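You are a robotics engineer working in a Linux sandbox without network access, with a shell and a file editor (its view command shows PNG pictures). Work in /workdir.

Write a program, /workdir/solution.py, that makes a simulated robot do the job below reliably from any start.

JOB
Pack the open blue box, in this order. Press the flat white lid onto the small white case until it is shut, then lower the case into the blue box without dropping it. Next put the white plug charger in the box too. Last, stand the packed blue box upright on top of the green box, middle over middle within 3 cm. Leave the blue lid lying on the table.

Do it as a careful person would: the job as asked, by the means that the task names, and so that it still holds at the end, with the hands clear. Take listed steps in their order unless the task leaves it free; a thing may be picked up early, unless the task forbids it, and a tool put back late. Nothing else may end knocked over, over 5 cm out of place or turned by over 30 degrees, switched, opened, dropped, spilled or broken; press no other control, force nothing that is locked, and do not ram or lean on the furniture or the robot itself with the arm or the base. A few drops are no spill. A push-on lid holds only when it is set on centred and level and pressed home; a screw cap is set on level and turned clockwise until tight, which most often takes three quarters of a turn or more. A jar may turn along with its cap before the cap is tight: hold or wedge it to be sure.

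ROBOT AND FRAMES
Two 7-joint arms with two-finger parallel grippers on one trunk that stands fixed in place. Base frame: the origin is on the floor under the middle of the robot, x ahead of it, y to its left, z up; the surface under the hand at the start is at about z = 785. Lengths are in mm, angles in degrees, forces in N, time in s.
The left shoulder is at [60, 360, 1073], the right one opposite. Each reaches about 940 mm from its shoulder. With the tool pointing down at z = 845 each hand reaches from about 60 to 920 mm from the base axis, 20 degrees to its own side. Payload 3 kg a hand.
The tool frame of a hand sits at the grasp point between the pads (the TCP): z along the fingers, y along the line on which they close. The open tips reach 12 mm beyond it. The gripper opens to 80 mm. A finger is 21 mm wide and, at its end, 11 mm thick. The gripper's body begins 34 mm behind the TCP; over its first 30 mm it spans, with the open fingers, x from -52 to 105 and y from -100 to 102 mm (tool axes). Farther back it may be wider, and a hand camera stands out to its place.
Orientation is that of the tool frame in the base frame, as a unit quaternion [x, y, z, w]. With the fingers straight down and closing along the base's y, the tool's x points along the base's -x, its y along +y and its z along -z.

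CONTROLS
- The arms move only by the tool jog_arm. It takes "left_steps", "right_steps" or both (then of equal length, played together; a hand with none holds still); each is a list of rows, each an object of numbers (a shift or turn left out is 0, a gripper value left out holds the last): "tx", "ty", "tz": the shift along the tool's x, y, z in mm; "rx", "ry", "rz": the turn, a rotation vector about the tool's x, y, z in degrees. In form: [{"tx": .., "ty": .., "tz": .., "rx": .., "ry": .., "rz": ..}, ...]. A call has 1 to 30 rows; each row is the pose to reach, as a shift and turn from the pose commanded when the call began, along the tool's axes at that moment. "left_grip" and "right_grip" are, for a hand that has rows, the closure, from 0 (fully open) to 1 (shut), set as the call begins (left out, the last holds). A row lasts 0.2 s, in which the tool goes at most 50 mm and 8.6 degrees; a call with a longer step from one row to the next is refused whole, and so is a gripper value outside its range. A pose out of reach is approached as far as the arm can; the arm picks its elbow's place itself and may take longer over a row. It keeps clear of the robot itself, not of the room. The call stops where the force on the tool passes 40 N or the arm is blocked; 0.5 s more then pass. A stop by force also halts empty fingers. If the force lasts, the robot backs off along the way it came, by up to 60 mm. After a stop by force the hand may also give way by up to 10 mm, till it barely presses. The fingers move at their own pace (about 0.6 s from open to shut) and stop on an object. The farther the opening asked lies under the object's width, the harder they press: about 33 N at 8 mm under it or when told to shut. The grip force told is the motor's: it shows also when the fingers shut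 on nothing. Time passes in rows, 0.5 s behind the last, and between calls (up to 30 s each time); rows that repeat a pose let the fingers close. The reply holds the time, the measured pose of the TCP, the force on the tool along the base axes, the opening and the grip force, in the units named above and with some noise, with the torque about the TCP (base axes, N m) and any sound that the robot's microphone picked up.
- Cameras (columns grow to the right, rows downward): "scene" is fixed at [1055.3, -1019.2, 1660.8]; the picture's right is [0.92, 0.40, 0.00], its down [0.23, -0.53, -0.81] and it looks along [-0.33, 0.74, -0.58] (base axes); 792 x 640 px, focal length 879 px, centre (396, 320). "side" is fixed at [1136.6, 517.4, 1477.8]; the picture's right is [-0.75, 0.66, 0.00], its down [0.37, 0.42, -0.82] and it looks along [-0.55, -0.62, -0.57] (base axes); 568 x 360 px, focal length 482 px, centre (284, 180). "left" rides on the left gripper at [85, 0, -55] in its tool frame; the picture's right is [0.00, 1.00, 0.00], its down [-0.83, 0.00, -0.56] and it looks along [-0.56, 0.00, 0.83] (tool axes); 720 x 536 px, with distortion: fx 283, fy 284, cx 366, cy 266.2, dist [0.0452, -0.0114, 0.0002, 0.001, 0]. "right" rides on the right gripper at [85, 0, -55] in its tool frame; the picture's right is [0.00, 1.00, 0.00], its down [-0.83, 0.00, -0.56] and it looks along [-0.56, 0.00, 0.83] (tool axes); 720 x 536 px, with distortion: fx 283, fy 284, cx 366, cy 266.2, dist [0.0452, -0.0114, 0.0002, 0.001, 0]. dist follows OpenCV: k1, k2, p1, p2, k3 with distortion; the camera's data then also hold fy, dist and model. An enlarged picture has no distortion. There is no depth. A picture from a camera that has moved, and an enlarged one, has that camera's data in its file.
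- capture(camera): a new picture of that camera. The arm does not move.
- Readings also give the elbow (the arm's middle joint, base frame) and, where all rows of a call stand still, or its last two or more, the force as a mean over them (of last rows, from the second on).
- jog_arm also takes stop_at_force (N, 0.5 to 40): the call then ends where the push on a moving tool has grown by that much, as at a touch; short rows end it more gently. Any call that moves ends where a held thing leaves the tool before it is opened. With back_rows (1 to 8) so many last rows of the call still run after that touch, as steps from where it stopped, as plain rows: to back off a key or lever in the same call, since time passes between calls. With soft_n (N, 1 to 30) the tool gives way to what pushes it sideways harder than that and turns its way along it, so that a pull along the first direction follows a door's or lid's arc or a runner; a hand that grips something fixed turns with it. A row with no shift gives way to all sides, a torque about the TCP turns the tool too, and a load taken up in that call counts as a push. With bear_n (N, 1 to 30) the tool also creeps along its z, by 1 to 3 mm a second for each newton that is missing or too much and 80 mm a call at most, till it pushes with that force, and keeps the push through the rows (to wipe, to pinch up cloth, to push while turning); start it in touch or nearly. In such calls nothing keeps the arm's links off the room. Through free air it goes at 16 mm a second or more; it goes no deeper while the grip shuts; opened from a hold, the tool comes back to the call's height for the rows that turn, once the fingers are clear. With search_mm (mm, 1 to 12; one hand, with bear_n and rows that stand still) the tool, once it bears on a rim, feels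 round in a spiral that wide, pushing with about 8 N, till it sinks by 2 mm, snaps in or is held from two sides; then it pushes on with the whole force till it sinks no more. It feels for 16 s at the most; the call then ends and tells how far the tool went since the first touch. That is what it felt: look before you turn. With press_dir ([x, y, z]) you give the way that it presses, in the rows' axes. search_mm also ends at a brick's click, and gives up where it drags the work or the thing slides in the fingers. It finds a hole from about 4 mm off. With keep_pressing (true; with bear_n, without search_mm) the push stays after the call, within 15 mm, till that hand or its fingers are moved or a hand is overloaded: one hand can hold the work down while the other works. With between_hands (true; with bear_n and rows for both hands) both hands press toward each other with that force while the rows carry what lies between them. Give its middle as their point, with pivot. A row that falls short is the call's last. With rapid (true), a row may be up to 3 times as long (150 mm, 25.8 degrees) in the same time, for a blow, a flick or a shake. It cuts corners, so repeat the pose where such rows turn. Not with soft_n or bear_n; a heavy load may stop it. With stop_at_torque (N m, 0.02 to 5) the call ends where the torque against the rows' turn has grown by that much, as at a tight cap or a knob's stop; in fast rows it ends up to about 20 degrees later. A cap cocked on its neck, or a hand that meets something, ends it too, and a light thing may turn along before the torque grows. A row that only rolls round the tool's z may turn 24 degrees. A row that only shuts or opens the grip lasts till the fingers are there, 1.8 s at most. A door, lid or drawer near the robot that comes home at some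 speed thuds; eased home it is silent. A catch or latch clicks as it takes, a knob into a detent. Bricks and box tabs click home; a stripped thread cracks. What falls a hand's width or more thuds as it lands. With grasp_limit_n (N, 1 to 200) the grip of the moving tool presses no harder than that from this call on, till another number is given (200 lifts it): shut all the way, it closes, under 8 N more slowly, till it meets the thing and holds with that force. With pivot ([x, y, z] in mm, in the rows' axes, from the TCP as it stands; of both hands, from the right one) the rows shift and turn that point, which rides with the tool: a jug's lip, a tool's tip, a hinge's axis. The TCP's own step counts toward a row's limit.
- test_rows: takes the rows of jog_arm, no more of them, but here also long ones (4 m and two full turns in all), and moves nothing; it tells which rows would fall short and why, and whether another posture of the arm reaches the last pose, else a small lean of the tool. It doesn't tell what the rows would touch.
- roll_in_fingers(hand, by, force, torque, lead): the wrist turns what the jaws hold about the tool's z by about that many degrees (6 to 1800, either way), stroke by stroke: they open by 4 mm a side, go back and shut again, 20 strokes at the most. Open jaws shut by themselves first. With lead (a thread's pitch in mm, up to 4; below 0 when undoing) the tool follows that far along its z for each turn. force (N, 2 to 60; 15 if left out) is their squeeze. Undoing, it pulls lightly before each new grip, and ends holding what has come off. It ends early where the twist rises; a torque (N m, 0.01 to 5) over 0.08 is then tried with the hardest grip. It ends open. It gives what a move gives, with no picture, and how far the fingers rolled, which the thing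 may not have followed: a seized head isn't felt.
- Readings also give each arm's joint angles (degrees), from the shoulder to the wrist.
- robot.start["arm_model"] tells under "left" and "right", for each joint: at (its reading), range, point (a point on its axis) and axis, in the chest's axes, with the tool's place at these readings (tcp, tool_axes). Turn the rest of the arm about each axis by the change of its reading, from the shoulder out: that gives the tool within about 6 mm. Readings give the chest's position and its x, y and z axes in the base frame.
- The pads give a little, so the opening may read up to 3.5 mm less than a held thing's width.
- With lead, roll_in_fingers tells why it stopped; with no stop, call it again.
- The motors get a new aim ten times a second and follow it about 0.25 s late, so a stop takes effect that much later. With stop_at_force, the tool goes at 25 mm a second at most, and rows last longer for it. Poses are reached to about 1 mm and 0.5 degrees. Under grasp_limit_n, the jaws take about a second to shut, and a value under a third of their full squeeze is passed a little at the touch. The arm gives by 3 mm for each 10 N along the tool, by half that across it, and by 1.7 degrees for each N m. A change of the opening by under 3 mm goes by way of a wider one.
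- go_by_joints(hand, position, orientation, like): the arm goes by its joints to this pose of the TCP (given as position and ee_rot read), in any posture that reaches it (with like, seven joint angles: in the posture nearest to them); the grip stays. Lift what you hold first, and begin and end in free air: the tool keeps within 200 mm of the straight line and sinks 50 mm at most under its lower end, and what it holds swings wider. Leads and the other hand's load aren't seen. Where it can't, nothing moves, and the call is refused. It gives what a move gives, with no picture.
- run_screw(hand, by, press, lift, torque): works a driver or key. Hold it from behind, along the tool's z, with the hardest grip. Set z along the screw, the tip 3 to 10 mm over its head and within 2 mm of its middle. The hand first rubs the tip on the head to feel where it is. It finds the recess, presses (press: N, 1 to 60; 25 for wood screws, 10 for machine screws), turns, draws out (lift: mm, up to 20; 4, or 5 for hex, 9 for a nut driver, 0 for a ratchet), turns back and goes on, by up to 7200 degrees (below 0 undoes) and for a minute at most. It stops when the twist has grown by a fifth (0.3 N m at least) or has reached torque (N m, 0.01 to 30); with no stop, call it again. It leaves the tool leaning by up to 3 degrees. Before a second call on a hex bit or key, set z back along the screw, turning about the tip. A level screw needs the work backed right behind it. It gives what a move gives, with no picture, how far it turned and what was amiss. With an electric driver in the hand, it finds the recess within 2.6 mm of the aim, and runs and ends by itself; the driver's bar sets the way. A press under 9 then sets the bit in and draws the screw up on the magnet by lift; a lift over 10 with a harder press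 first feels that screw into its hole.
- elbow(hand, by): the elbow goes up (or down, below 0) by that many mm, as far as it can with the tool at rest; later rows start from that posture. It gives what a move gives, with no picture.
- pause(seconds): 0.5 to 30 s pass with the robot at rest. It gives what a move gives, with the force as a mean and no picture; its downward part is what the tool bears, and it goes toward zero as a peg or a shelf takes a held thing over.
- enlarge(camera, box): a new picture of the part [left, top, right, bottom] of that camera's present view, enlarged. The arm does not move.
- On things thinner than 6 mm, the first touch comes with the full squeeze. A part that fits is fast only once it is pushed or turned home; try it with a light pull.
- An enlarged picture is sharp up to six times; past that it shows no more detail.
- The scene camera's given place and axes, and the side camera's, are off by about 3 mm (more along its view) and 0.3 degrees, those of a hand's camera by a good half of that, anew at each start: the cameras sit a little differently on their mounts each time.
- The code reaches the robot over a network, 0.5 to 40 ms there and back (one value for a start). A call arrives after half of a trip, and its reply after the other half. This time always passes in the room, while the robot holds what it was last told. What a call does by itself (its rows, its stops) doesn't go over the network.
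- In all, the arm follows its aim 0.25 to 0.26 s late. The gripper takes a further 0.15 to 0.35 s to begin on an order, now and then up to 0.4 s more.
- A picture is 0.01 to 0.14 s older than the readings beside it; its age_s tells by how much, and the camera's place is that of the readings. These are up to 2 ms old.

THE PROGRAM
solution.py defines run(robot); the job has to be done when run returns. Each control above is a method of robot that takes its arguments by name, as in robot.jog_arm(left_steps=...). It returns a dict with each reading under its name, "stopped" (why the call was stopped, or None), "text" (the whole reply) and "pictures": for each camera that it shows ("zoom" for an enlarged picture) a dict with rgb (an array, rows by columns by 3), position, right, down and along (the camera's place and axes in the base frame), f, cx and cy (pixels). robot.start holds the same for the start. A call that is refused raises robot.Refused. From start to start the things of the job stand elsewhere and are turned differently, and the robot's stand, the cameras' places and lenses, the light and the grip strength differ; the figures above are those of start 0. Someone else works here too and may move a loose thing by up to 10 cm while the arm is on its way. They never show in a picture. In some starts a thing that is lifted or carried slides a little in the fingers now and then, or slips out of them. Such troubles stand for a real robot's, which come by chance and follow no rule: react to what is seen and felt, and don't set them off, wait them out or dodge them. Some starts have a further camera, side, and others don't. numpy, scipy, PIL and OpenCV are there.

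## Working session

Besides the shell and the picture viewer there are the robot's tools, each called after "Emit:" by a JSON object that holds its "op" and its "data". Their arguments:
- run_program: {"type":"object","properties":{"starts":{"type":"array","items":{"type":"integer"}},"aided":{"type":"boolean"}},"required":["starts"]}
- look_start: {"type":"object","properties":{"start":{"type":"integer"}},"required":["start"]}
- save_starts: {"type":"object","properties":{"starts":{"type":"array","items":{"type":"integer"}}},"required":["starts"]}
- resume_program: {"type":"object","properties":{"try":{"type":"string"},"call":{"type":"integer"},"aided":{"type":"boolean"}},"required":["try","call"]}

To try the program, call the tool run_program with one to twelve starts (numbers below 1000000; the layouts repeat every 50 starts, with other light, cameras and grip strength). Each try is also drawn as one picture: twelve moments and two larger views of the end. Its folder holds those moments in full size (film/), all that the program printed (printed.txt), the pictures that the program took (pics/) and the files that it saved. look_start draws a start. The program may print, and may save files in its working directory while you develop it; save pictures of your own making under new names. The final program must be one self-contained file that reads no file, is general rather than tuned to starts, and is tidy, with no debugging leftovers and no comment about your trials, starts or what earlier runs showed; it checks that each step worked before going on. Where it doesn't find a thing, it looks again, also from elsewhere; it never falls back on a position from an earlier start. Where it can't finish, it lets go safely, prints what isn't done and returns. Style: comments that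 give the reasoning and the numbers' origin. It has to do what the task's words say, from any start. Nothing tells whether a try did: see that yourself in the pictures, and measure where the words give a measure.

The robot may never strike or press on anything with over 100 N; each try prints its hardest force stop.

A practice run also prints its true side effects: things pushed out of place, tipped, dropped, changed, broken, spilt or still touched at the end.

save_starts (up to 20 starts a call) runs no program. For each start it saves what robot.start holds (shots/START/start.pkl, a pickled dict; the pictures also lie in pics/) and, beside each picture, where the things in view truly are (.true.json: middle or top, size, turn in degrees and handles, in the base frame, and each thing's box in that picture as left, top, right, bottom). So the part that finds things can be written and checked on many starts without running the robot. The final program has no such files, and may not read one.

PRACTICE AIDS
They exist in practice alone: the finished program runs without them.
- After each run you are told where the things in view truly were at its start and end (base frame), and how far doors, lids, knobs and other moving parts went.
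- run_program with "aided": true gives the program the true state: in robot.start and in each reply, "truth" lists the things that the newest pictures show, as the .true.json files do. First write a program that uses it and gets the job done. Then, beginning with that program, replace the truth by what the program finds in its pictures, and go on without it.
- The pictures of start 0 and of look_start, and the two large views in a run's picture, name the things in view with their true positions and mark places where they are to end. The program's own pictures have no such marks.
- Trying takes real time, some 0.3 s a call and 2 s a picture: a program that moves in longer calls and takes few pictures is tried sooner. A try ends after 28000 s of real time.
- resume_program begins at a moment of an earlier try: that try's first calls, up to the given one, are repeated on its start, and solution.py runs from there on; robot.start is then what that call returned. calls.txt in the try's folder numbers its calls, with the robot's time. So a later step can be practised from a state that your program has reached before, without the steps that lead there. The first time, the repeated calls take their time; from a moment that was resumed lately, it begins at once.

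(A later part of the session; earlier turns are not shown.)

```bash
cd /workdir && ls && wc -l src/* && cat build.sh && cat src/a_geom.py src/b_arm.py
```

```text
build.sh
dv.py
e.py
ed.py
exp_search.py
fk.py
info.py
info2.py
ld.py
lg.sh
mm.py
mont.py
pics
pp.sh
runs
shots
sm.py
solution.py
src
src_v1
src_v2
src_v3
start0
t_cal.py
t_cal2.py
t_conf.py
t_data.py
t_detect.py
t_edge.py
t_fall.py
t_find.py
t_inbox.py
t_map.py
t_plan.py
t_slide.py
t_stats.py
xlib.py
zooms.pkl
  128 src/a_geom.py
  186 src/b_arm.py
  289 src/c_view.py
   71 src/d_find.py
  277 src/e_plan.py
  144 src/f_look.py
  333 src/g_job.py
   78 src/z_dev.py
   18 src/z_fault.txt
   11 src/z_resume.txt
   19 src/z_topple.txt
 1554 total
#!/bin/bash
cd /workdir; cat src/[a-y]_*.py src/z_dev.py > solution.py; python3 -c "import ast;ast.parse(open('solution.py').read())"; wc -l solution.py
"""Pack the blue box: shut the case, put it and the charger in, stand the box on the green one.

Things are found by fitting their known shapes to the colours in the pictures: roughly from all
cameras, then exactly from the hand that is about to work on them.  Every move is chosen from a
list of grasps and set-down poses that is checked for reach and for room round the hand.
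Lengths are in mm, angles in degrees, forces in N.  A pose is a 4 x 4 matrix in the base frame.
"""
import copy
import functools
import itertools
from collections import namedtuple

import cv2
import numpy as np
from scipy.ndimage import gaussian_filter1d, map_coordinates
from scipy.spatial.transform import Rotation

TABLE = 785.0                                  # height of the table top (task sheet)


class Setback(Exception):
    """A step did not work out.  The job then looks again and goes on from what it sees."""


# ---------------------------------------------------------------------------- poses

def frame(position=(0, 0, 0), yaw=0.0, pitch=0.0, roll=0.0):
    """The pose at a position, turned about z, then about the new y, then about the new x."""
    (ca, cb, cc), (sa, sb, sc) = (f(np.radians([yaw, pitch, roll])) for f in (np.cos, np.sin))
    return np.array([[ca * cb, ca * sb * sc - sa * cc, ca * sb * cc + sa * sc, position[0]],
                     [sa * cb, sa * sb * sc + ca * cc, sa * sb * cc - ca * sc, position[1]],
                     [-sb, cb * sc, cb * cc, position[2]],
                     [0, 0, 0, 1.0]])


DOWN = np.diag([-1.0, 1.0, -1.0, 1.0])         # fingers down, closing along y; its own inverse
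inv = np.linalg.inv


def apply(pose, points):
    return np.asarray(points, float) @ pose[:3, :3].T + pose[:3, 3]


def moved(pose, x=0.0, y=0.0, z=0.0, yaw=0.0):
    """The pose shifted along the base axes and turned about the upright through its origin."""
    new = frame(yaw=yaw) @ pose
    new[:3, 3] = pose[:3, 3] + (x, y, z)
    return new


def nudged(pose, change):
    """The pose shifted by the first three numbers and turned by the rotation vector after them."""
    new = moved(pose, *change[:3])
    new[:3, :3] = Rotation.from_rotvec(change[3:], degrees=True).as_matrix() @ pose[:3, :3]
    return new


def turn_between(a, b):
    """The rotation vector, in base axes, that turns pose a into pose b."""
    return Rotation.from_matrix(b[:3, :3] @ a[:3, :3].T).as_rotvec(degrees=True)


def angle(a, b):
    return np.linalg.norm(turn_between(a, b))


def apart(a, b):
    """Level distance between two poses."""
    return np.linalg.norm(a[:2, 3] - b[:2, 3])


def wrap(degrees, period=360.0):
    return (degrees + period / 2) % period - period / 2


def heading(vector):
    return np.degrees(np.arctan2(vector[1], vector[0]))


# ---------------------------------------------------------------------------- the things

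def ring(length, width, radius, z):
    """The corners of a level rounded rectangle, in order."""
    arc = np.linspace(0, np.pi / 2, 5 if radius else 1)
    return np.array([(sx * (length / 2 - radius) + radius * np.cos(a + k * np.pi / 2),
                      sy * (width / 2 - radius) + radius * np.sin(a + k * np.pi / 2), z)
                     for k, (sx, sy) in enumerate(((1, 1), (-1, 1), (-1, -1), (1, -1)))
                     for a in arc])


def stack(*rings):
    return np.vstack([ring(*r) for r in rings])


def grid(*axes):
    return np.array(list(itertools.product(*axes)), float)


# Shapes as measured in close pictures: origin in the middle of the foot, x along the length.
LID = stack((54.2, 37.9, 10, 0), (55.8, 39.5, 10.7, 1), (55.8, 39.5, 10.7, 8.3), (53, 36.7, 9.3, 9.7))
CASE = stack((47.5, 33.3, 9.3, 0), (47, 32.8, 9.1, 3), (48.3, 34, 9.4, 71.2))
LID_SEAT, LID_HOME = 66.5, 65.0                # the lid's foot over the case's: set on, pressed home
CHARGER = stack((36.9, 30.1, 3, 0.1), (40.9, 34.1, 5, 1.4), (42.8, 36, 6, 4),
                (42.8, 36, 6, 20), (40.9, 34.1, 5, 22.6), (36.9, 30.1, 3, 23.9))
PINS = grid((30, 40), (-11, 11), (10, 14))     # the outer half of the charger's two pins
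BOX_FOOT, BOX_SHOULDER = ring(152, 122, 0, 0), ring(152, 122, 0, 87)     # the blue outside
BOX_RIM = ring(145, 115, 0, 97)                # the brown liner stands out above it
BOX_FLOOR, BOX_WALL = 4.0, 6.0

# colour and outline (a convex hull): how it looks.  size: the room it takes, as the fingers
# feel it, about a middle that lies `ahead` along x.
Kind = namedtuple("Kind", "colour outline size ahead", defaults=[0.0])
KINDS = {
    "lid": Kind("white", LID, (58, 41, 9.5)),
    "case": Kind("white", CASE, (48, 34, 71)),
    "shut case": Kind("white", np.vstack([CASE, LID + (0, 0, LID_HOME)]), (58, 41, 75)),
    "charger": Kind("white", CHARGER, (62, 36, 24), 9.0),
    "box": Kind("blue", np.vstack([BOX_FOOT, BOX_SHOULDER, BOX_RIM]), (152, 122, 97)),
    "green box": Kind("green", stack((163, 163, 0, 0), (163, 163, 0, 79)), (165, 165, 79)),
    "box lid": Kind("blue", stack((152, 122, 0, 0), (152, 122, 0, 26)), (152, 122, 26)),
    "button": Kind("red", stack((36, 36, 18, 92), (36, 36, 18, 99), (20, 20, 10, 105)), (44, 44, 105)),
    "button box": Kind("white", stack((110, 84, 5, 0), (110, 84, 5, 70)), (116, 90, 84)),
}
# Should the shut case fall over: how it then lies, with x from its foot to its lid, which props it up.
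FALLS = {"case on its edge": frame((-37, 0, 24), pitch=86),
         "case on its back": frame((-37, 0, 17), pitch=87) @ frame(yaw=90)}
KINDS.update({name: Kind("white", apply(fall, KINDS["shut case"].outline), size)
              for (name, fall), size in zip(FALLS.items(), ((75, 41, 58), (75, 58, 41)))})


# ---------------------------------------------------------------------------- an arm

STRETCH = 716.0            # shoulder to wrist: 719 mm at full stretch by the arm model


@functools.cache
def hand_points(opening):
    """Points on those faces of a hand that may meet something, in the tool frame.

    The spans are the task sheet's.  The hand's belly was felt out against the rim of the box:
    it comes to 23.3 mm behind the TCP, and to 34 at its two ends.
    """
    belly = grid(np.linspace(-31, 31, 7), np.linspace(-102, 102, 27), [0])
    belly[:, 2] = -np.interp(np.abs(belly[:, 1]), (60, 70, 85, 95), (23.3, 25, 32, 34))
    return np.vstack([belly, *finger_points(opening),
                      grid((-33, 33), np.linspace(-102, 102, 21), (-50, -75, -100)),      # its flanks
                      grid((-52, -42), (-25, -12, 0, 12, 25), (-42, -70)),      # the block on one side
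                      grid(np.linspace(58, 106, 6), (-22, -11, 0, 11, 22), (-45, -70))])      # camera


def finger_points(opening):
    """Each finger: 21 mm wide, 11 thick at its tip and 24 where it meets the hand."""
    one = np.vstack([grid((-10.5, 0, 10.5), opening / 2 + np.array([0, 0.5, 1]) * thick, [z])
                     for z, thick in ((12, 11), (0, 13), (-12, 18), (-23, 24))])
    return one, one * (1, -1, 1)


class Arm:
    """Moves one arm through poses of the base frame, and keeps its newest readings."""

    def __init__(self, robot, hand):
        self.robot, self.hand = robot, hand
        self.side = 1 if hand == "left" else -1
        self.shoulder = np.array([60, 360 * self.side, 1073.0])               # task sheet
        self.note(robot.start)
        self.aim = self.pose                   # rows count from the pose commanded, not reached
        self.load, self.grasp = None, None     # the name of what it holds, and how
        self.failed = []                       # poses that it could not get down to
        # At rest the hand is high and out to its side, its camera turned to the table's middle.
        self.rest = frame((380, 480 * self.side, 1120), -35 * self.side) @ DOWN

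    def note(self, reply):
        self.pose = frame(reply[self.hand + "_position"])
        self.pose[:3, :3] = Rotation.from_quat(reply[self.hand + "_ee_rot"]).as_matrix()
        self.opening = reply[self.hand + "_opening"]
        self.elbow = np.array(reply[self.hand + "_elbow"])
        self.heard = str(reply.get("heard", ""))

    def wrist(self, tool):
        """The wrist's centre, and the last joint's turn off its middle, for one or many tool poses.

        By the arm model the wrist lies 207 mm behind the TCP and 88 mm to the shoulder's side of
        the tool's axis, and the last joint has its middle 45 degrees round from the arm's plane.
        """
        x, y, z, tcp = np.moveaxis(tool[..., :3, :], -1, 0)
        flange = tcp - 207 * z
        a, b = (((self.shoulder - flange) * axis).sum(axis=-1, keepdims=True) for axis in (x, y))
        return (flange + 88 * (a * x + b * y) / np.hypot(a, b),
                wrap(heading((a, b))[..., 0] + 45 * self.side))

    def slack(self, tool):
        """What is left of the arm's reach, in mm or degrees, whichever is less.

        By the arm model the folded arm brings the wrist to about 200 mm from the shoulder, the
        last joint turns 164 degrees either way, and the wrist bends back by 33.  Some of each is
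        kept back.  The arm's halves are 327 and 393 mm long; the forearm's axis is 12 degrees off.
        """
        centre, twist = self.wrist(tool)
        x, y, z = np.moveaxis(centre - self.shoulder, -1, 0)
        level, stretch = np.hypot(x, y), np.sqrt(x * x + y * y + z * z)
        fold = np.degrees(np.arccos(np.minimum((stretch ** 2 + 393 ** 2 - 327 ** 2) / (2 * 393 * stretch), 1)))
        hand = heading(((tool[..., 0, 2] * x + tool[..., 1, 2] * y) / level, -tool[..., 2, 2]))
        bend = hand - (heading((level, -z)) + fold + 12)      # both counted down from the level
        return np.min([STRETCH - stretch, stretch - 220, 155 - abs(twist), bend + 12], axis=0)

    def forearm(self, tool):
        """Points under the wrist and the end of the forearm, which come low when the hand leans.

        They form a drum of 55 mm radius that stands out 130 mm toward the robot's middle and 85
        away from it.  The elbow's swing may tip its long end down by 1 in 6 more.
        """
        centre = self.wrist(tool)[0]
        ahead = (centre - self.shoulder) / np.linalg.norm(centre - self.shoulder)
        inward = self.side * np.cross(ahead, tool[:3, 2])
        points = grid(np.linspace(-110, 40, 6), np.linspace(-85, 130, 8), [-55])
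        points[:, 2] -= np.maximum(points[:, 1], 0) / 6
        return centre + points @ np.array([ahead, -inward / np.linalg.norm(inward), (0, 0, 1)])

    def drawn_in(self, tool):
        """The pose itself if it is in reach, else one that is so much nearer to the shoulder."""
        out = self.wrist(tool)[0] - self.shoulder
        return moved(tool, *(-out[:2] / np.hypot(*out[:2]) * max(np.linalg.norm(out) - STRETCH, 0)))

    def held(self):
        """The pose of the load."""
        return self.pose @ inv(self.grasp.tool)

    def path(self, start, end, step):
        """Poses on the line from start to end, turning the way that the last joint allows."""
        yaw = sum(sign * (heading(pose[:3, 3] - self.shoulder) + self.wrist(pose)[1])
                  for sign, pose in ((1, end), (-1, start)))
        lean, shift = turn_between(start, moved(end, yaw=-yaw)), end[:3, 3] - start[:3, 3]
        count = int(max(np.linalg.norm(shift) / step, (abs(yaw) + np.linalg.norm(lean)) / 8)) + 1
        return [self.drawn_in(moved(nudged(start, np.append(shift, lean) * part), yaw=yaw * part))
                for part in np.arange(1, count + 1) / count]

    def rows(self, poses):
        steps = [inv(self.aim) @ pose for pose in poses]
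        return {self.hand + "_steps": [
            dict(zip(("tx", "ty", "tz", "rx", "ry", "rz"),
                     np.append(step[:3, 3], turn_between(np.eye(4), step)).tolist())) for step in steps]}

    def follow(self, poses, **options):
        """One call of jog_arm through these poses; returns its reply."""
        reply = self.robot.jog_arm(**self.rows(poses), **options)
        self.note(reply)
        miss = np.append(self.pose[:3, 3] - poses[-1][:3, 3], turn_between(poses[-1], self.pose))
        if reply["stopped"] or np.linalg.norm(miss[:3]) > 6:   # the command then goes back to the hand
            self.aim = self.pose
        else:       # each pose is missed anew by half a mm: trust the command more than the reading
            self.aim = nudged(poses[-1], 0.3 * np.clip(miss, -2, 2))
        if self.load and self.opening < 0.6:   # even the top of the box's liner reads twice that
            name, self.load = self.load, None
            raise Setback(f"the {name} slipped out of the fingers")
        return reply

    def go(self, tool, step=45):
        """Moves through free air, `step` mm to the row."""
        for _ in range(2):
            poses = self.path(self.aim, tool, step)
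            for first in range(0, len(poses), 20):            # 20 rows stay under half a turn
                stopped = self.follow(poses[first:first + 20])["stopped"]
                if stopped:
                    raise Setback(f"the {self.hand} arm was stopped: {stopped}")
            if np.linalg.norm((self.pose - poses[-1])[:3, 3]) < 4 and angle(self.pose, tool) < 3:
                return
            self.aim = self.pose               # in free air the hand is where it is commanded
        raise Setback(f"the {self.hand} arm fell short")

    def lower(self, tool, beyond=0.0, force=3.0):
        """Comes down to a pose, and so far beyond it; ends at a touch, and tells if there was one.

        A stop comes 0.25 s late, so the rows are short where the touch is expected.
        """
        poses = self.path(self.aim, moved(tool, z=7 if beyond else 0), 15)
        if beyond:
            poses += [moved(tool, z=z) for z in np.linspace(6, -beyond, 12)]
        stopped = self.follow(poses, stop_at_force=force)["stopped"]
        if "blocked" in stopped if stopped else self.pose[2, 3] > poses[-1][2, 3] + 4:
            self.give_up(tool, f"the {self.hand} arm was held up on its way down")
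        return bool(stopped)

    def give_up(self, tool, why):
        """Backs away upward, and notes the pose so that the next plan prefers another."""
        self.failed.append(tool)
        self.go(moved(self.pose, z=30), 15)
        raise Setback(why)

    def open_to(self, width):
        """Sets the fingers; they take up to 1.4 s to begin and get there (task sheet)."""
        self.follow([self.aim] * 5, **{self.hand + "_grip": float(np.clip(1 - width / 80, 0, 1))})

    def press(self, force):
        """Pushes straight down till that force; the arm itself gives 3 mm for each 10 N."""
        start = self.aim
        self.follow(self.path(start, moved(start, z=-4 - 0.4 * force), 1.0), stop_at_force=force)
        heard = self.heard
        self.follow([moved(start, z=self.pose[2, 3] - start[2, 3])])          # and eases off
        return heard + self.heard

    def drag(self, shift):
        """Moves sideways while it presses down with 6 N."""
        self.follow(self.path(self.aim, moved(self.aim, *shift), 5), bear_n=6, press_dir=list(-self.aim[2, :3]))

    def hiders(self, own_camera):
        """Convex clouds of points that cover this arm in a picture."""
        parts = [*finger_points(self.opening), grid((-52, 25), (-102, 102), (-34, -60))]
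        if own_camera:
            return [apply(self.pose, part) for part in parts]
        parts.append(grid((-52, 106), (-102, 102), (-30, -130)))
        joints = [self.shoulder, self.elbow, self.wrist(self.pose)[0], apply(self.pose, (0, 0, -150))]
        ball = 55 * grid(*[(-1, 1)] * 3)
        return ([apply(self.pose, part) for part in parts]
                + [np.vstack([a + ball, b + ball]) for a, b in zip(joints, joints[1:])])
```

```bash
cd /workdir && cat src/c_view.py src/d_find.py
```

```text
# ---------------------------------------------------------------------------- pictures

def ramp(value, low, high):
    return np.clip((value - low) / (high - low), 0, 1)


def hull(points):
    return points[cv2.convexHull(points.astype(np.float32), returnPoints=False)[:, 0]]


def area(corners):
    return cv2.contourArea(np.float32(corners))


class Camera:
    """Where a picture was taken from, as a pinhole."""

    def __init__(self, picture):
        self.eye = np.asarray(picture["position"], float)
        self.axes = np.array([picture["right"], picture["down"], picture["along"]], float)
        self.f, self.centre = picture["f"], np.array([picture["cx"], picture["cy"]], float)
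        self.size = np.array(picture["rgb"].shape[1::-1])

    def carried(self, motion):
        new = copy.copy(self)
        new.eye, new.axes = apply(motion, self.eye), self.axes @ motion[:3, :3].T
        return new

    def depth(self, points):
        return (np.asarray(points, float) - self.eye) @ self.axes[2]

    def project(self, points):
        local = (np.asarray(points, float) - self.eye) @ self.axes.T
        return self.centre + self.f * local[..., :2] / np.maximum(local[..., 2:], 1.0)

    def on_level(self, pixel, z):
        """Where the ray through a pixel meets the level z; None if it points upward."""
        ray = np.append((np.asarray(pixel) - self.centre) / self.f, 1) @ self.axes
        return self.eye + ray * (z - self.eye[2]) / ray[2] if ray[2] < -0.05 else None

    def box_round(self, points):
        """The part of the picture to enlarge so that these points show, if they are in it."""
        pixels = np.clip(self.project(points), 0, self.size)
        low, high = pixels.min(axis=0), pixels.max(axis=0)
        half = np.clip((high - low) / 2, self.size / 12, self.size // 2)    # sharp up to six times
        middle = np.clip((low + high) / 2, half, self.size - half)
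        return [int(v) for v in (*(middle - half), *(middle + half))]


class View(Camera):
    """A picture without distortion, with each pixel's colour told against the table's wood.

    Light and colour cast multiply all colours alike, so they drop out of the ratios to the wood.
    """

    def __init__(self, picture, wood=None, hiders=()):
        super().__init__(picture)
        rgb = np.ascontiguousarray(picture["rgb"])
        self.open = np.ones(rgb.shape[:2], np.uint8)      # 0 where the robot is in the way
        if picture.get("dist") is not None:
            ideal = np.array([[self.f, 0, self.centre[0]], [0, self.f, self.centre[1]], [0, 0, 1]])
            lens = ideal.copy()
            lens[1, 1] = picture.get("fy", self.f)
            rgb, self.open = (cv2.undistort(a, lens, np.asarray(picture["dist"], float), None, ideal)
                              for a in (rgb, self.open))
        for points in hiders:
            self.fill(self.open, points, 0)
        red, green, blue = cv2.split(np.log(cv2.GaussianBlur(np.float32(rgb), (0, 0), 0.7) + 6))
        tones = np.dstack([red - green, blue - (red + green) / 2, green])
        self.wood = self.wood_tone(tones[::3, ::3], wood)
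        self.redder, self.bluer, self.lighter = cv2.split(np.float32(tones - self.wood))
        self.maps, self.sums = {}, {}

    def wood_tone(self, tones, known):
        """The wood's colour: most of the work area, or what is close to the known wood."""
        if known is None:
            area = np.zeros_like(self.open)
            self.fill(area, grid(range(320, 901, 20), range(-400, 401, 20), [TABLE]), 1)
            return np.median(tones[(area & self.open)[::3, ::3] > 0], axis=0)
        like = (np.abs(tones - known) < (0.06, 0.09, 0.7)).all(axis=2) & (self.open[::3, ::3] > 0)
        return np.median(tones[like], axis=0) if like.mean() > 0.1 else known

    def fill(self, image, points, value):
        """Paints the convex hull of those points that lie in front of the camera."""
        points = np.asarray(points, float)
        points = points[self.depth(points) > 8]
        if len(points) > 2:
            corners = np.clip(hull(self.project(points)), -8000, 8000)
            cv2.fillConvexPoly(image, np.int32(np.round(corners * 8)), value, shift=3)

    def share(self, colour):
        """How surely (0 to 1) each pixel has this colour.

        Against the wood, in logarithms of the ratios: white is 0.15 to 0.4 bluer and blue
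        0.8 to 1; green is 0.6 less red, the card inside the box 0.13 redder, the button 1.3.
        The wood's own grain stays within 0.07.  The grey floor has the hue of white, but is
        0.9 darker than the wood, and white in shadow only 0.5.  Each ramp lies about halfway.
        Pale is white that may be darker still, at the bottom of the box.
        """
        if colour not in self.maps:
            a, b, light = self.redder, self.bluer, self.lighter
            self.maps[colour] = self.open * {
                "white": lambda: (ramp(b, 0.06, 0.18) * ramp(b, 0.62, 0.5) * ramp(abs(a), 0.3, 0.2)
                                  * ramp(light, -0.8, -0.55)),
                "pale": lambda: ramp(b, 0.06, 0.18) * ramp(b, 0.62, 0.5) * ramp(light, -1.4, -1.0),
                "blue": lambda: ramp(b, 0.5, 0.7) * ramp(abs(a), 0.45, 0.3),
                "green": lambda: ramp(a, -0.2, -0.4) * ramp(b, 0.45, 0.3),
                "brown": lambda: (ramp(a - 0.05 * light, 0.07, 0.13) * ramp(a, 0.45, 0.3)
                                  * ramp(b, 0.1, 0.02)),
                "box": lambda: np.maximum(self.share("blue"), self.share("brown")),
                "red": lambda: ramp(a, 0.5, 0.8),
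                "wood": lambda: ramp(b, 0.18, 0.06) * ramp(abs(a), 0.2, 0.12) * (1 - self.share("brown")),
                "any": lambda: np.ones_like(a),
            }[colour]().astype(np.float32)
        return self.maps[colour]

    def at(self, colour, points):
        """The share of a colour where these points show."""
        return map_coordinates(self.share(colour), self.project(points).T[::-1], order=0)

    def count(self, corners, **weights):
        """The weighted count of pixels of some colours in a convex polygon, by sums along rows."""
        key = tuple(weights.items())
        if key not in self.sums:
            image = sum(weight * self.share(colour) for colour, weight in key)
            self.sums[key] = np.pad(np.cumsum(image, axis=1), ((0, 0), (1, 0)))
        top, bottom = max(corners[:, 1].min(), 0), min(corners[:, 1].max(), self.size[1] - 1)
        if bottom <= top:
            return 0.0
        rows = top + np.arange(0.5, 30) * (bottom - top) / 30
        side = corners[np.arange(len(corners)) - 1] - corners
        part = (rows[:, None] - corners[:, 1]) / (side[:, 1] + 1e-9)
        columns, cut = corners[:, 0] + 0.5 + part * side[:, 0], (part >= 0) & (part <= 1)
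        ends = [np.where(cut, columns, 1e6).min(axis=1), np.where(cut, columns, -1e6).max(axis=1)]
        left, right = map_coordinates(self.sums[key], [[rows, rows], ends], order=1, mode="nearest")
        return float((right - left).sum()) * (bottom - top) / 30

    def blobs(self, colour):
        """The middle (pixel) and the pixel count of each patch of a colour."""
        _, _, stats, middles = cv2.connectedComponentsWithStats(np.uint8(self.share(colour) > 0.5))
        return list(zip(middles[1:], stats[1:, cv2.CC_STAT_AREA]))


# ---------------------------------------------------------------------------- fitting shapes

def patches(kind, pose, view):
    """What the camera should see of a thing: (colour, convex polygon in the picture, weight)."""
    if view.depth(pose[:3, 3]) < 20:
        return []
    if kind != "box":
        found = [(KINDS[kind].colour, apply(pose, KINDS[kind].outline), 1.0)]
    else:
        foot, shoulder = apply(pose, BOX_FOOT), apply(pose, BOX_SHOULDER)
        found = [("brown", apply(pose, BOX_RIM), 0.5)]        # less sure: it is close to the wood
        for i in range(4):
            middle = (foot[i] + foot[i - 1]) / 2
            if (view.eye - middle) @ (middle - pose[:3, 3]) > 0:      # this wall faces the camera
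                found.append(("blue", [foot[i], foot[i - 1], shoulder[i - 1], shoulder[i]], 1.0))
    return [(colour, hull(view.project(points)), weight) for colour, points, weight in found]


def evidence(kind, pose, views):
    """Pixels of the thing's colours that this pose covers, less those that speak against it.

    Bare wood speaks fully against it, another colour only a little: that may stand in front.
    """
    return sum(weight * view.count(corners, **{colour: 1.3}, wood=-0.7, any=-0.3)
               for view in views for colour, corners, weight in patches(kind, pose, view))


def climb(score, start, steps, halvings):
    """Pattern search for the greatest score."""
    best, steps = np.array(start, float), np.array(steps, float)
    top = score(best)
    for _ in range(halvings + 1):
        for _ in range(8):
            before = top
            for step in np.diag(steps):
                for sign in (1, -1):
                    value = score(best + sign * step)
                    if value > top:
                        top, best = value, best + sign * step
                        break
            if top == before:
                break
        steps /= 2
    return best, top


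def fit(kind, guess, views, any_yaw=False):
    """Slides and turns a thing on its support till it covers its colours best."""
    def score(v):
        return evidence(kind, moved(guess, v[0], v[1], 0, v[2]), views)

    steps = np.array([0.1 * KINDS[kind].size[0]] * 2 + [12.0])
    rough = max((climb(score, (0, 0, yaw), steps, 1) for yaw in range(0, 180 if any_yaw else 1, 45)),
                key=lambda result: result[1])[0]
    (x, y, yaw), _ = climb(score, rough, steps / 4, 2)
    return moved(guess, x, y, 0, yaw)


def match(kind, pose, view):
    """How well (0 to 1) a thing agrees with a picture, and how much of it (0 to 1) is in view.

    Wood inside its outline disagrees, and so does its colour in a band just outside.
    """
    parts = patches(kind, pose, view)
    if not parts:
        return 0.0, 0.0
    hit = sum(weight * view.count(corners, **{colour: 1}) for colour, corners, weight in parts)
    miss = sum(weight * view.count(corners, wood=1) for _, corners, weight in parts)
    whole = sum(weight * area(corners) for _, corners, weight in parts)
    outline, own = hull(np.vstack([corners for _, corners, _ in parts])), {KINDS[kind].colour: 1}
    middle = (outline.min(axis=0) + outline.max(axis=0)) / 2
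    spill = view.count(middle + 1.3 * (outline - middle), **own) - view.count(outline, **own)
    return hit / (hit + miss + spill + 1), min((hit + miss) / (whole + 1), 1.0)


def along_outline(kind, pose, view, count=120):
    """Points spread along a thing's outline in the picture (thing's frame), with their normals."""
    points = KINDS[kind].outline
    pixels = view.project(apply(pose, points))
    order = cv2.convexHull(np.float32(pixels), returnPoints=False)[:, 0]
    order = np.append(order, order[0])
    sides = np.diff(pixels[order], axis=0)
    lengths = np.linalg.norm(sides, axis=1)
    spans = lengths.copy()
    if kind in ("shut case", *FALLS):          # from the foot to the lid the hull runs through air
        spans[np.diff(order < len(CASE))] = 1e-6
    at = np.interp(np.arange(0.5, count) / count * spans.sum(), np.append(0, spans.cumsum()),
                   np.arange(len(order)))
    i, part = at.astype(int), (at % 1)[:, None]
    return (points[order[i]] * (1 - part) + points[order[i + 1]] * part,
            sides[i, ::-1] * (1, -1) / lengths[i, None])


def edge_offsets(view, colour, pixels, normals, reach):
    """How far (pixels) outward along each normal a thing ends; NaN where no edge shows.

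    Mostly its colour ends there.  Before something else of that colour only the brightness
    changes; that counts for less, as the shading on the thing itself does so too.
    """
    steps = np.arange(-reach, reach + 0.1, 0.5)
    lines = (pixels[:, None] + steps[:, None] * normals[:, None]).transpose(2, 0, 1)[::-1]
    own, light = (map_coordinates(image, lines, order=1) for image in (view.share(colour), view.lighter))
    fall, change = (gaussian_filter1d(line, 3, order=1, mode="nearest") for line in (-own, light))
    edge = np.maximum(fall, 0.06 * np.tanh(35 * np.abs(change)) * gaussian_filter1d(own, 3))
    best = (edge * (1 - 0.5 * (steps / reach) ** 2)).argmax(axis=1)
    good = (edge.max(axis=1) > 0.03) & map_coordinates(view.open, lines, order=0).all(axis=1)
    return np.where(good, steps[best], np.nan)


def refine(kind, guess, view, play):
    """Fits the outline of a white thing, or of the box, to its edges in a close picture.

    Each row of play is a shift and turn by which the guess may well be off.  Returns the pose,
    and the share of the outline in view that then lies within 0.7 units of an edge.  The unit
    is a mm, and 2.5 mm for the box, which is that much larger.
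    """
    colour, unit = ("box", 2.5) if kind == "box" else ("white", 1.0)
    scale, change = unit * view.f / view.depth(guess[:3, 3]), np.zeros(len(play))  # pixels to the unit
    for reach in (8, 8, 6, 4, 3, 2, 1.5, 1.5):
        pose = nudged(guess, change @ play)
        points, normals = along_outline(kind, pose, view)
        pixels = view.project(apply(pose, points))
        gaps = edge_offsets(view, colour, pixels, normals, max(reach * scale, 4)) / scale
        slopes = np.array([((view.project(apply(nudged(pose, way / 100), points)) - pixels)
                            * normals).sum(axis=1) for way in play]).T * 100 / scale
        slopes, found, step = slopes[np.isfinite(gaps)], gaps[np.isfinite(gaps)], 0 * change
        for _ in range(5):                    # least squares that care little for stray edges
            weighted = slopes.T / (1 + ((found - slopes @ step) / (0.2 * reach)) ** 2)
            step = np.linalg.solve(weighted @ slopes + np.eye(len(play)), weighted @ found - change)
        change += step
    in_view = map_coordinates(view.open, pixels.T[::-1], order=0).sum()
    return nudged(guess, change @ play), np.sum(np.abs(found) < 0.7) / max(in_view, len(gaps) / 2)


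def best_refined(kind, guesses, view, play):
    """Refines one guess after another till one lies on the edges all round: (pose, share)."""
    best = (None, -1.0)
    for guess in guesses:
        pose, share = refine(kind, guess, view, play)
        if share > best[1] + 0.05:             # the likelier guesses come first, and win a tie
            best = (pose, share)
        if best[1] > 0.88:
            break
    return best


# ---------------------------------------------------------------------------- finding things

# How far a guess may well be off, as shifts and turns.  A hand's camera is off by 2 mm itself.
ON_SUPPORT = np.diag([20, 20, 2, 0, 0, 20.0])[[0, 1, 2, 5]]
IN_HAND = np.diag([8, 4, 8, 1, 15, 1.0])       # tool axes: it can slide and turn between the pads
SURE = 0.7                 # share of edges: the right shape gets 0.85 or more, bare wood none


def over_the_table(point):
    return point is not None and 200 < point[0] < 1000 and abs(point[1]) < 700


def agreement(kind, pose, views):
    """Above 0 where the pictures speak for a thing at this pose; about 0.5 for each clear view."""
    return sum((good - 0.4) * shown for good, shown in (match(kind, pose, view) for view in views))


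def candidates(kind, views, level=TABLE):
    """Poses on a level at which this kind of thing may stand."""
    outline, found = KINDS[kind].outline, []
    for view in views:
        for pixel, pixels in view.blobs(KINDS[kind].colour):
            point = view.on_level(pixel, level + outline[:, 2].mean())
            if pixels < 40 or not over_the_table(point):
                continue
            pose = frame((point[0], point[1], level))
            # A patch may be half hidden, or run into a neighbour's.
            if (0.2 < pixels / area(hull(view.project(apply(pose, outline)))) < 4
                    and all(apart(pose, other) > 12 for other in found)):
                pose = fit(kind, pose, [view], any_yaw=True)
                if match(kind, pose, view)[0] > 0.55 and all(apart(pose, other) > 12 for other in found):
                    seeing = [v for v in views if match(kind, pose, v)[0] > 0.35]
                    found.append(fit(kind, pose, seeing, any_yaw=len(seeing) > 1))
    return found


def standing(kind, guess, view):
    """The exact pose of a thing that stands near a guess, and its share of edges."""
    def guesses():
        yield fit(kind, guess, [view])
        yield guess                            # the colours mislead where white lies on white
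        yield fit(kind, guess, [view], any_yaw=True)
        for way in (1, -1):                    # its sides alone don't tell where it ends
            yield fit(kind, guess @ frame((way * KINDS[kind].size[0] / 6, 0, 0)), [view])

    results = [best_refined(kind, guesses(), view, ON_SUPPORT)]
    if kind in FALLS:                          # only the edges tell at which end the lid is
        results.append(refine(kind, moved(results[0][0], yaw=180), view, ON_SUPPORT))
    return max(results, key=lambda result: result[1])


def pins_forward(pose, view):
    """Turns the charger's pose so that x points to the end where the pins cover the wood.

    They cover a quarter of the room that they span.  An end behind the body has no say.
    """
    def covered(end):
        span = np.zeros_like(view.open)
        view.fill(span, apply(end, PINS), 1)
        view.fill(span, cover("charger", end), 0)
        return np.sum(span * view.open * (0.9 - view.share("wood")))

    return max(pose, moved(pose, yaw=180), key=covered)


def cover(kind, pose):
    """Points whose hull covers a thing in a picture, with a tenth to spare."""
    points = apply(pose, KINDS[kind].outline)
    return 1.1 * points - 0.1 * points.mean(axis=0)
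```

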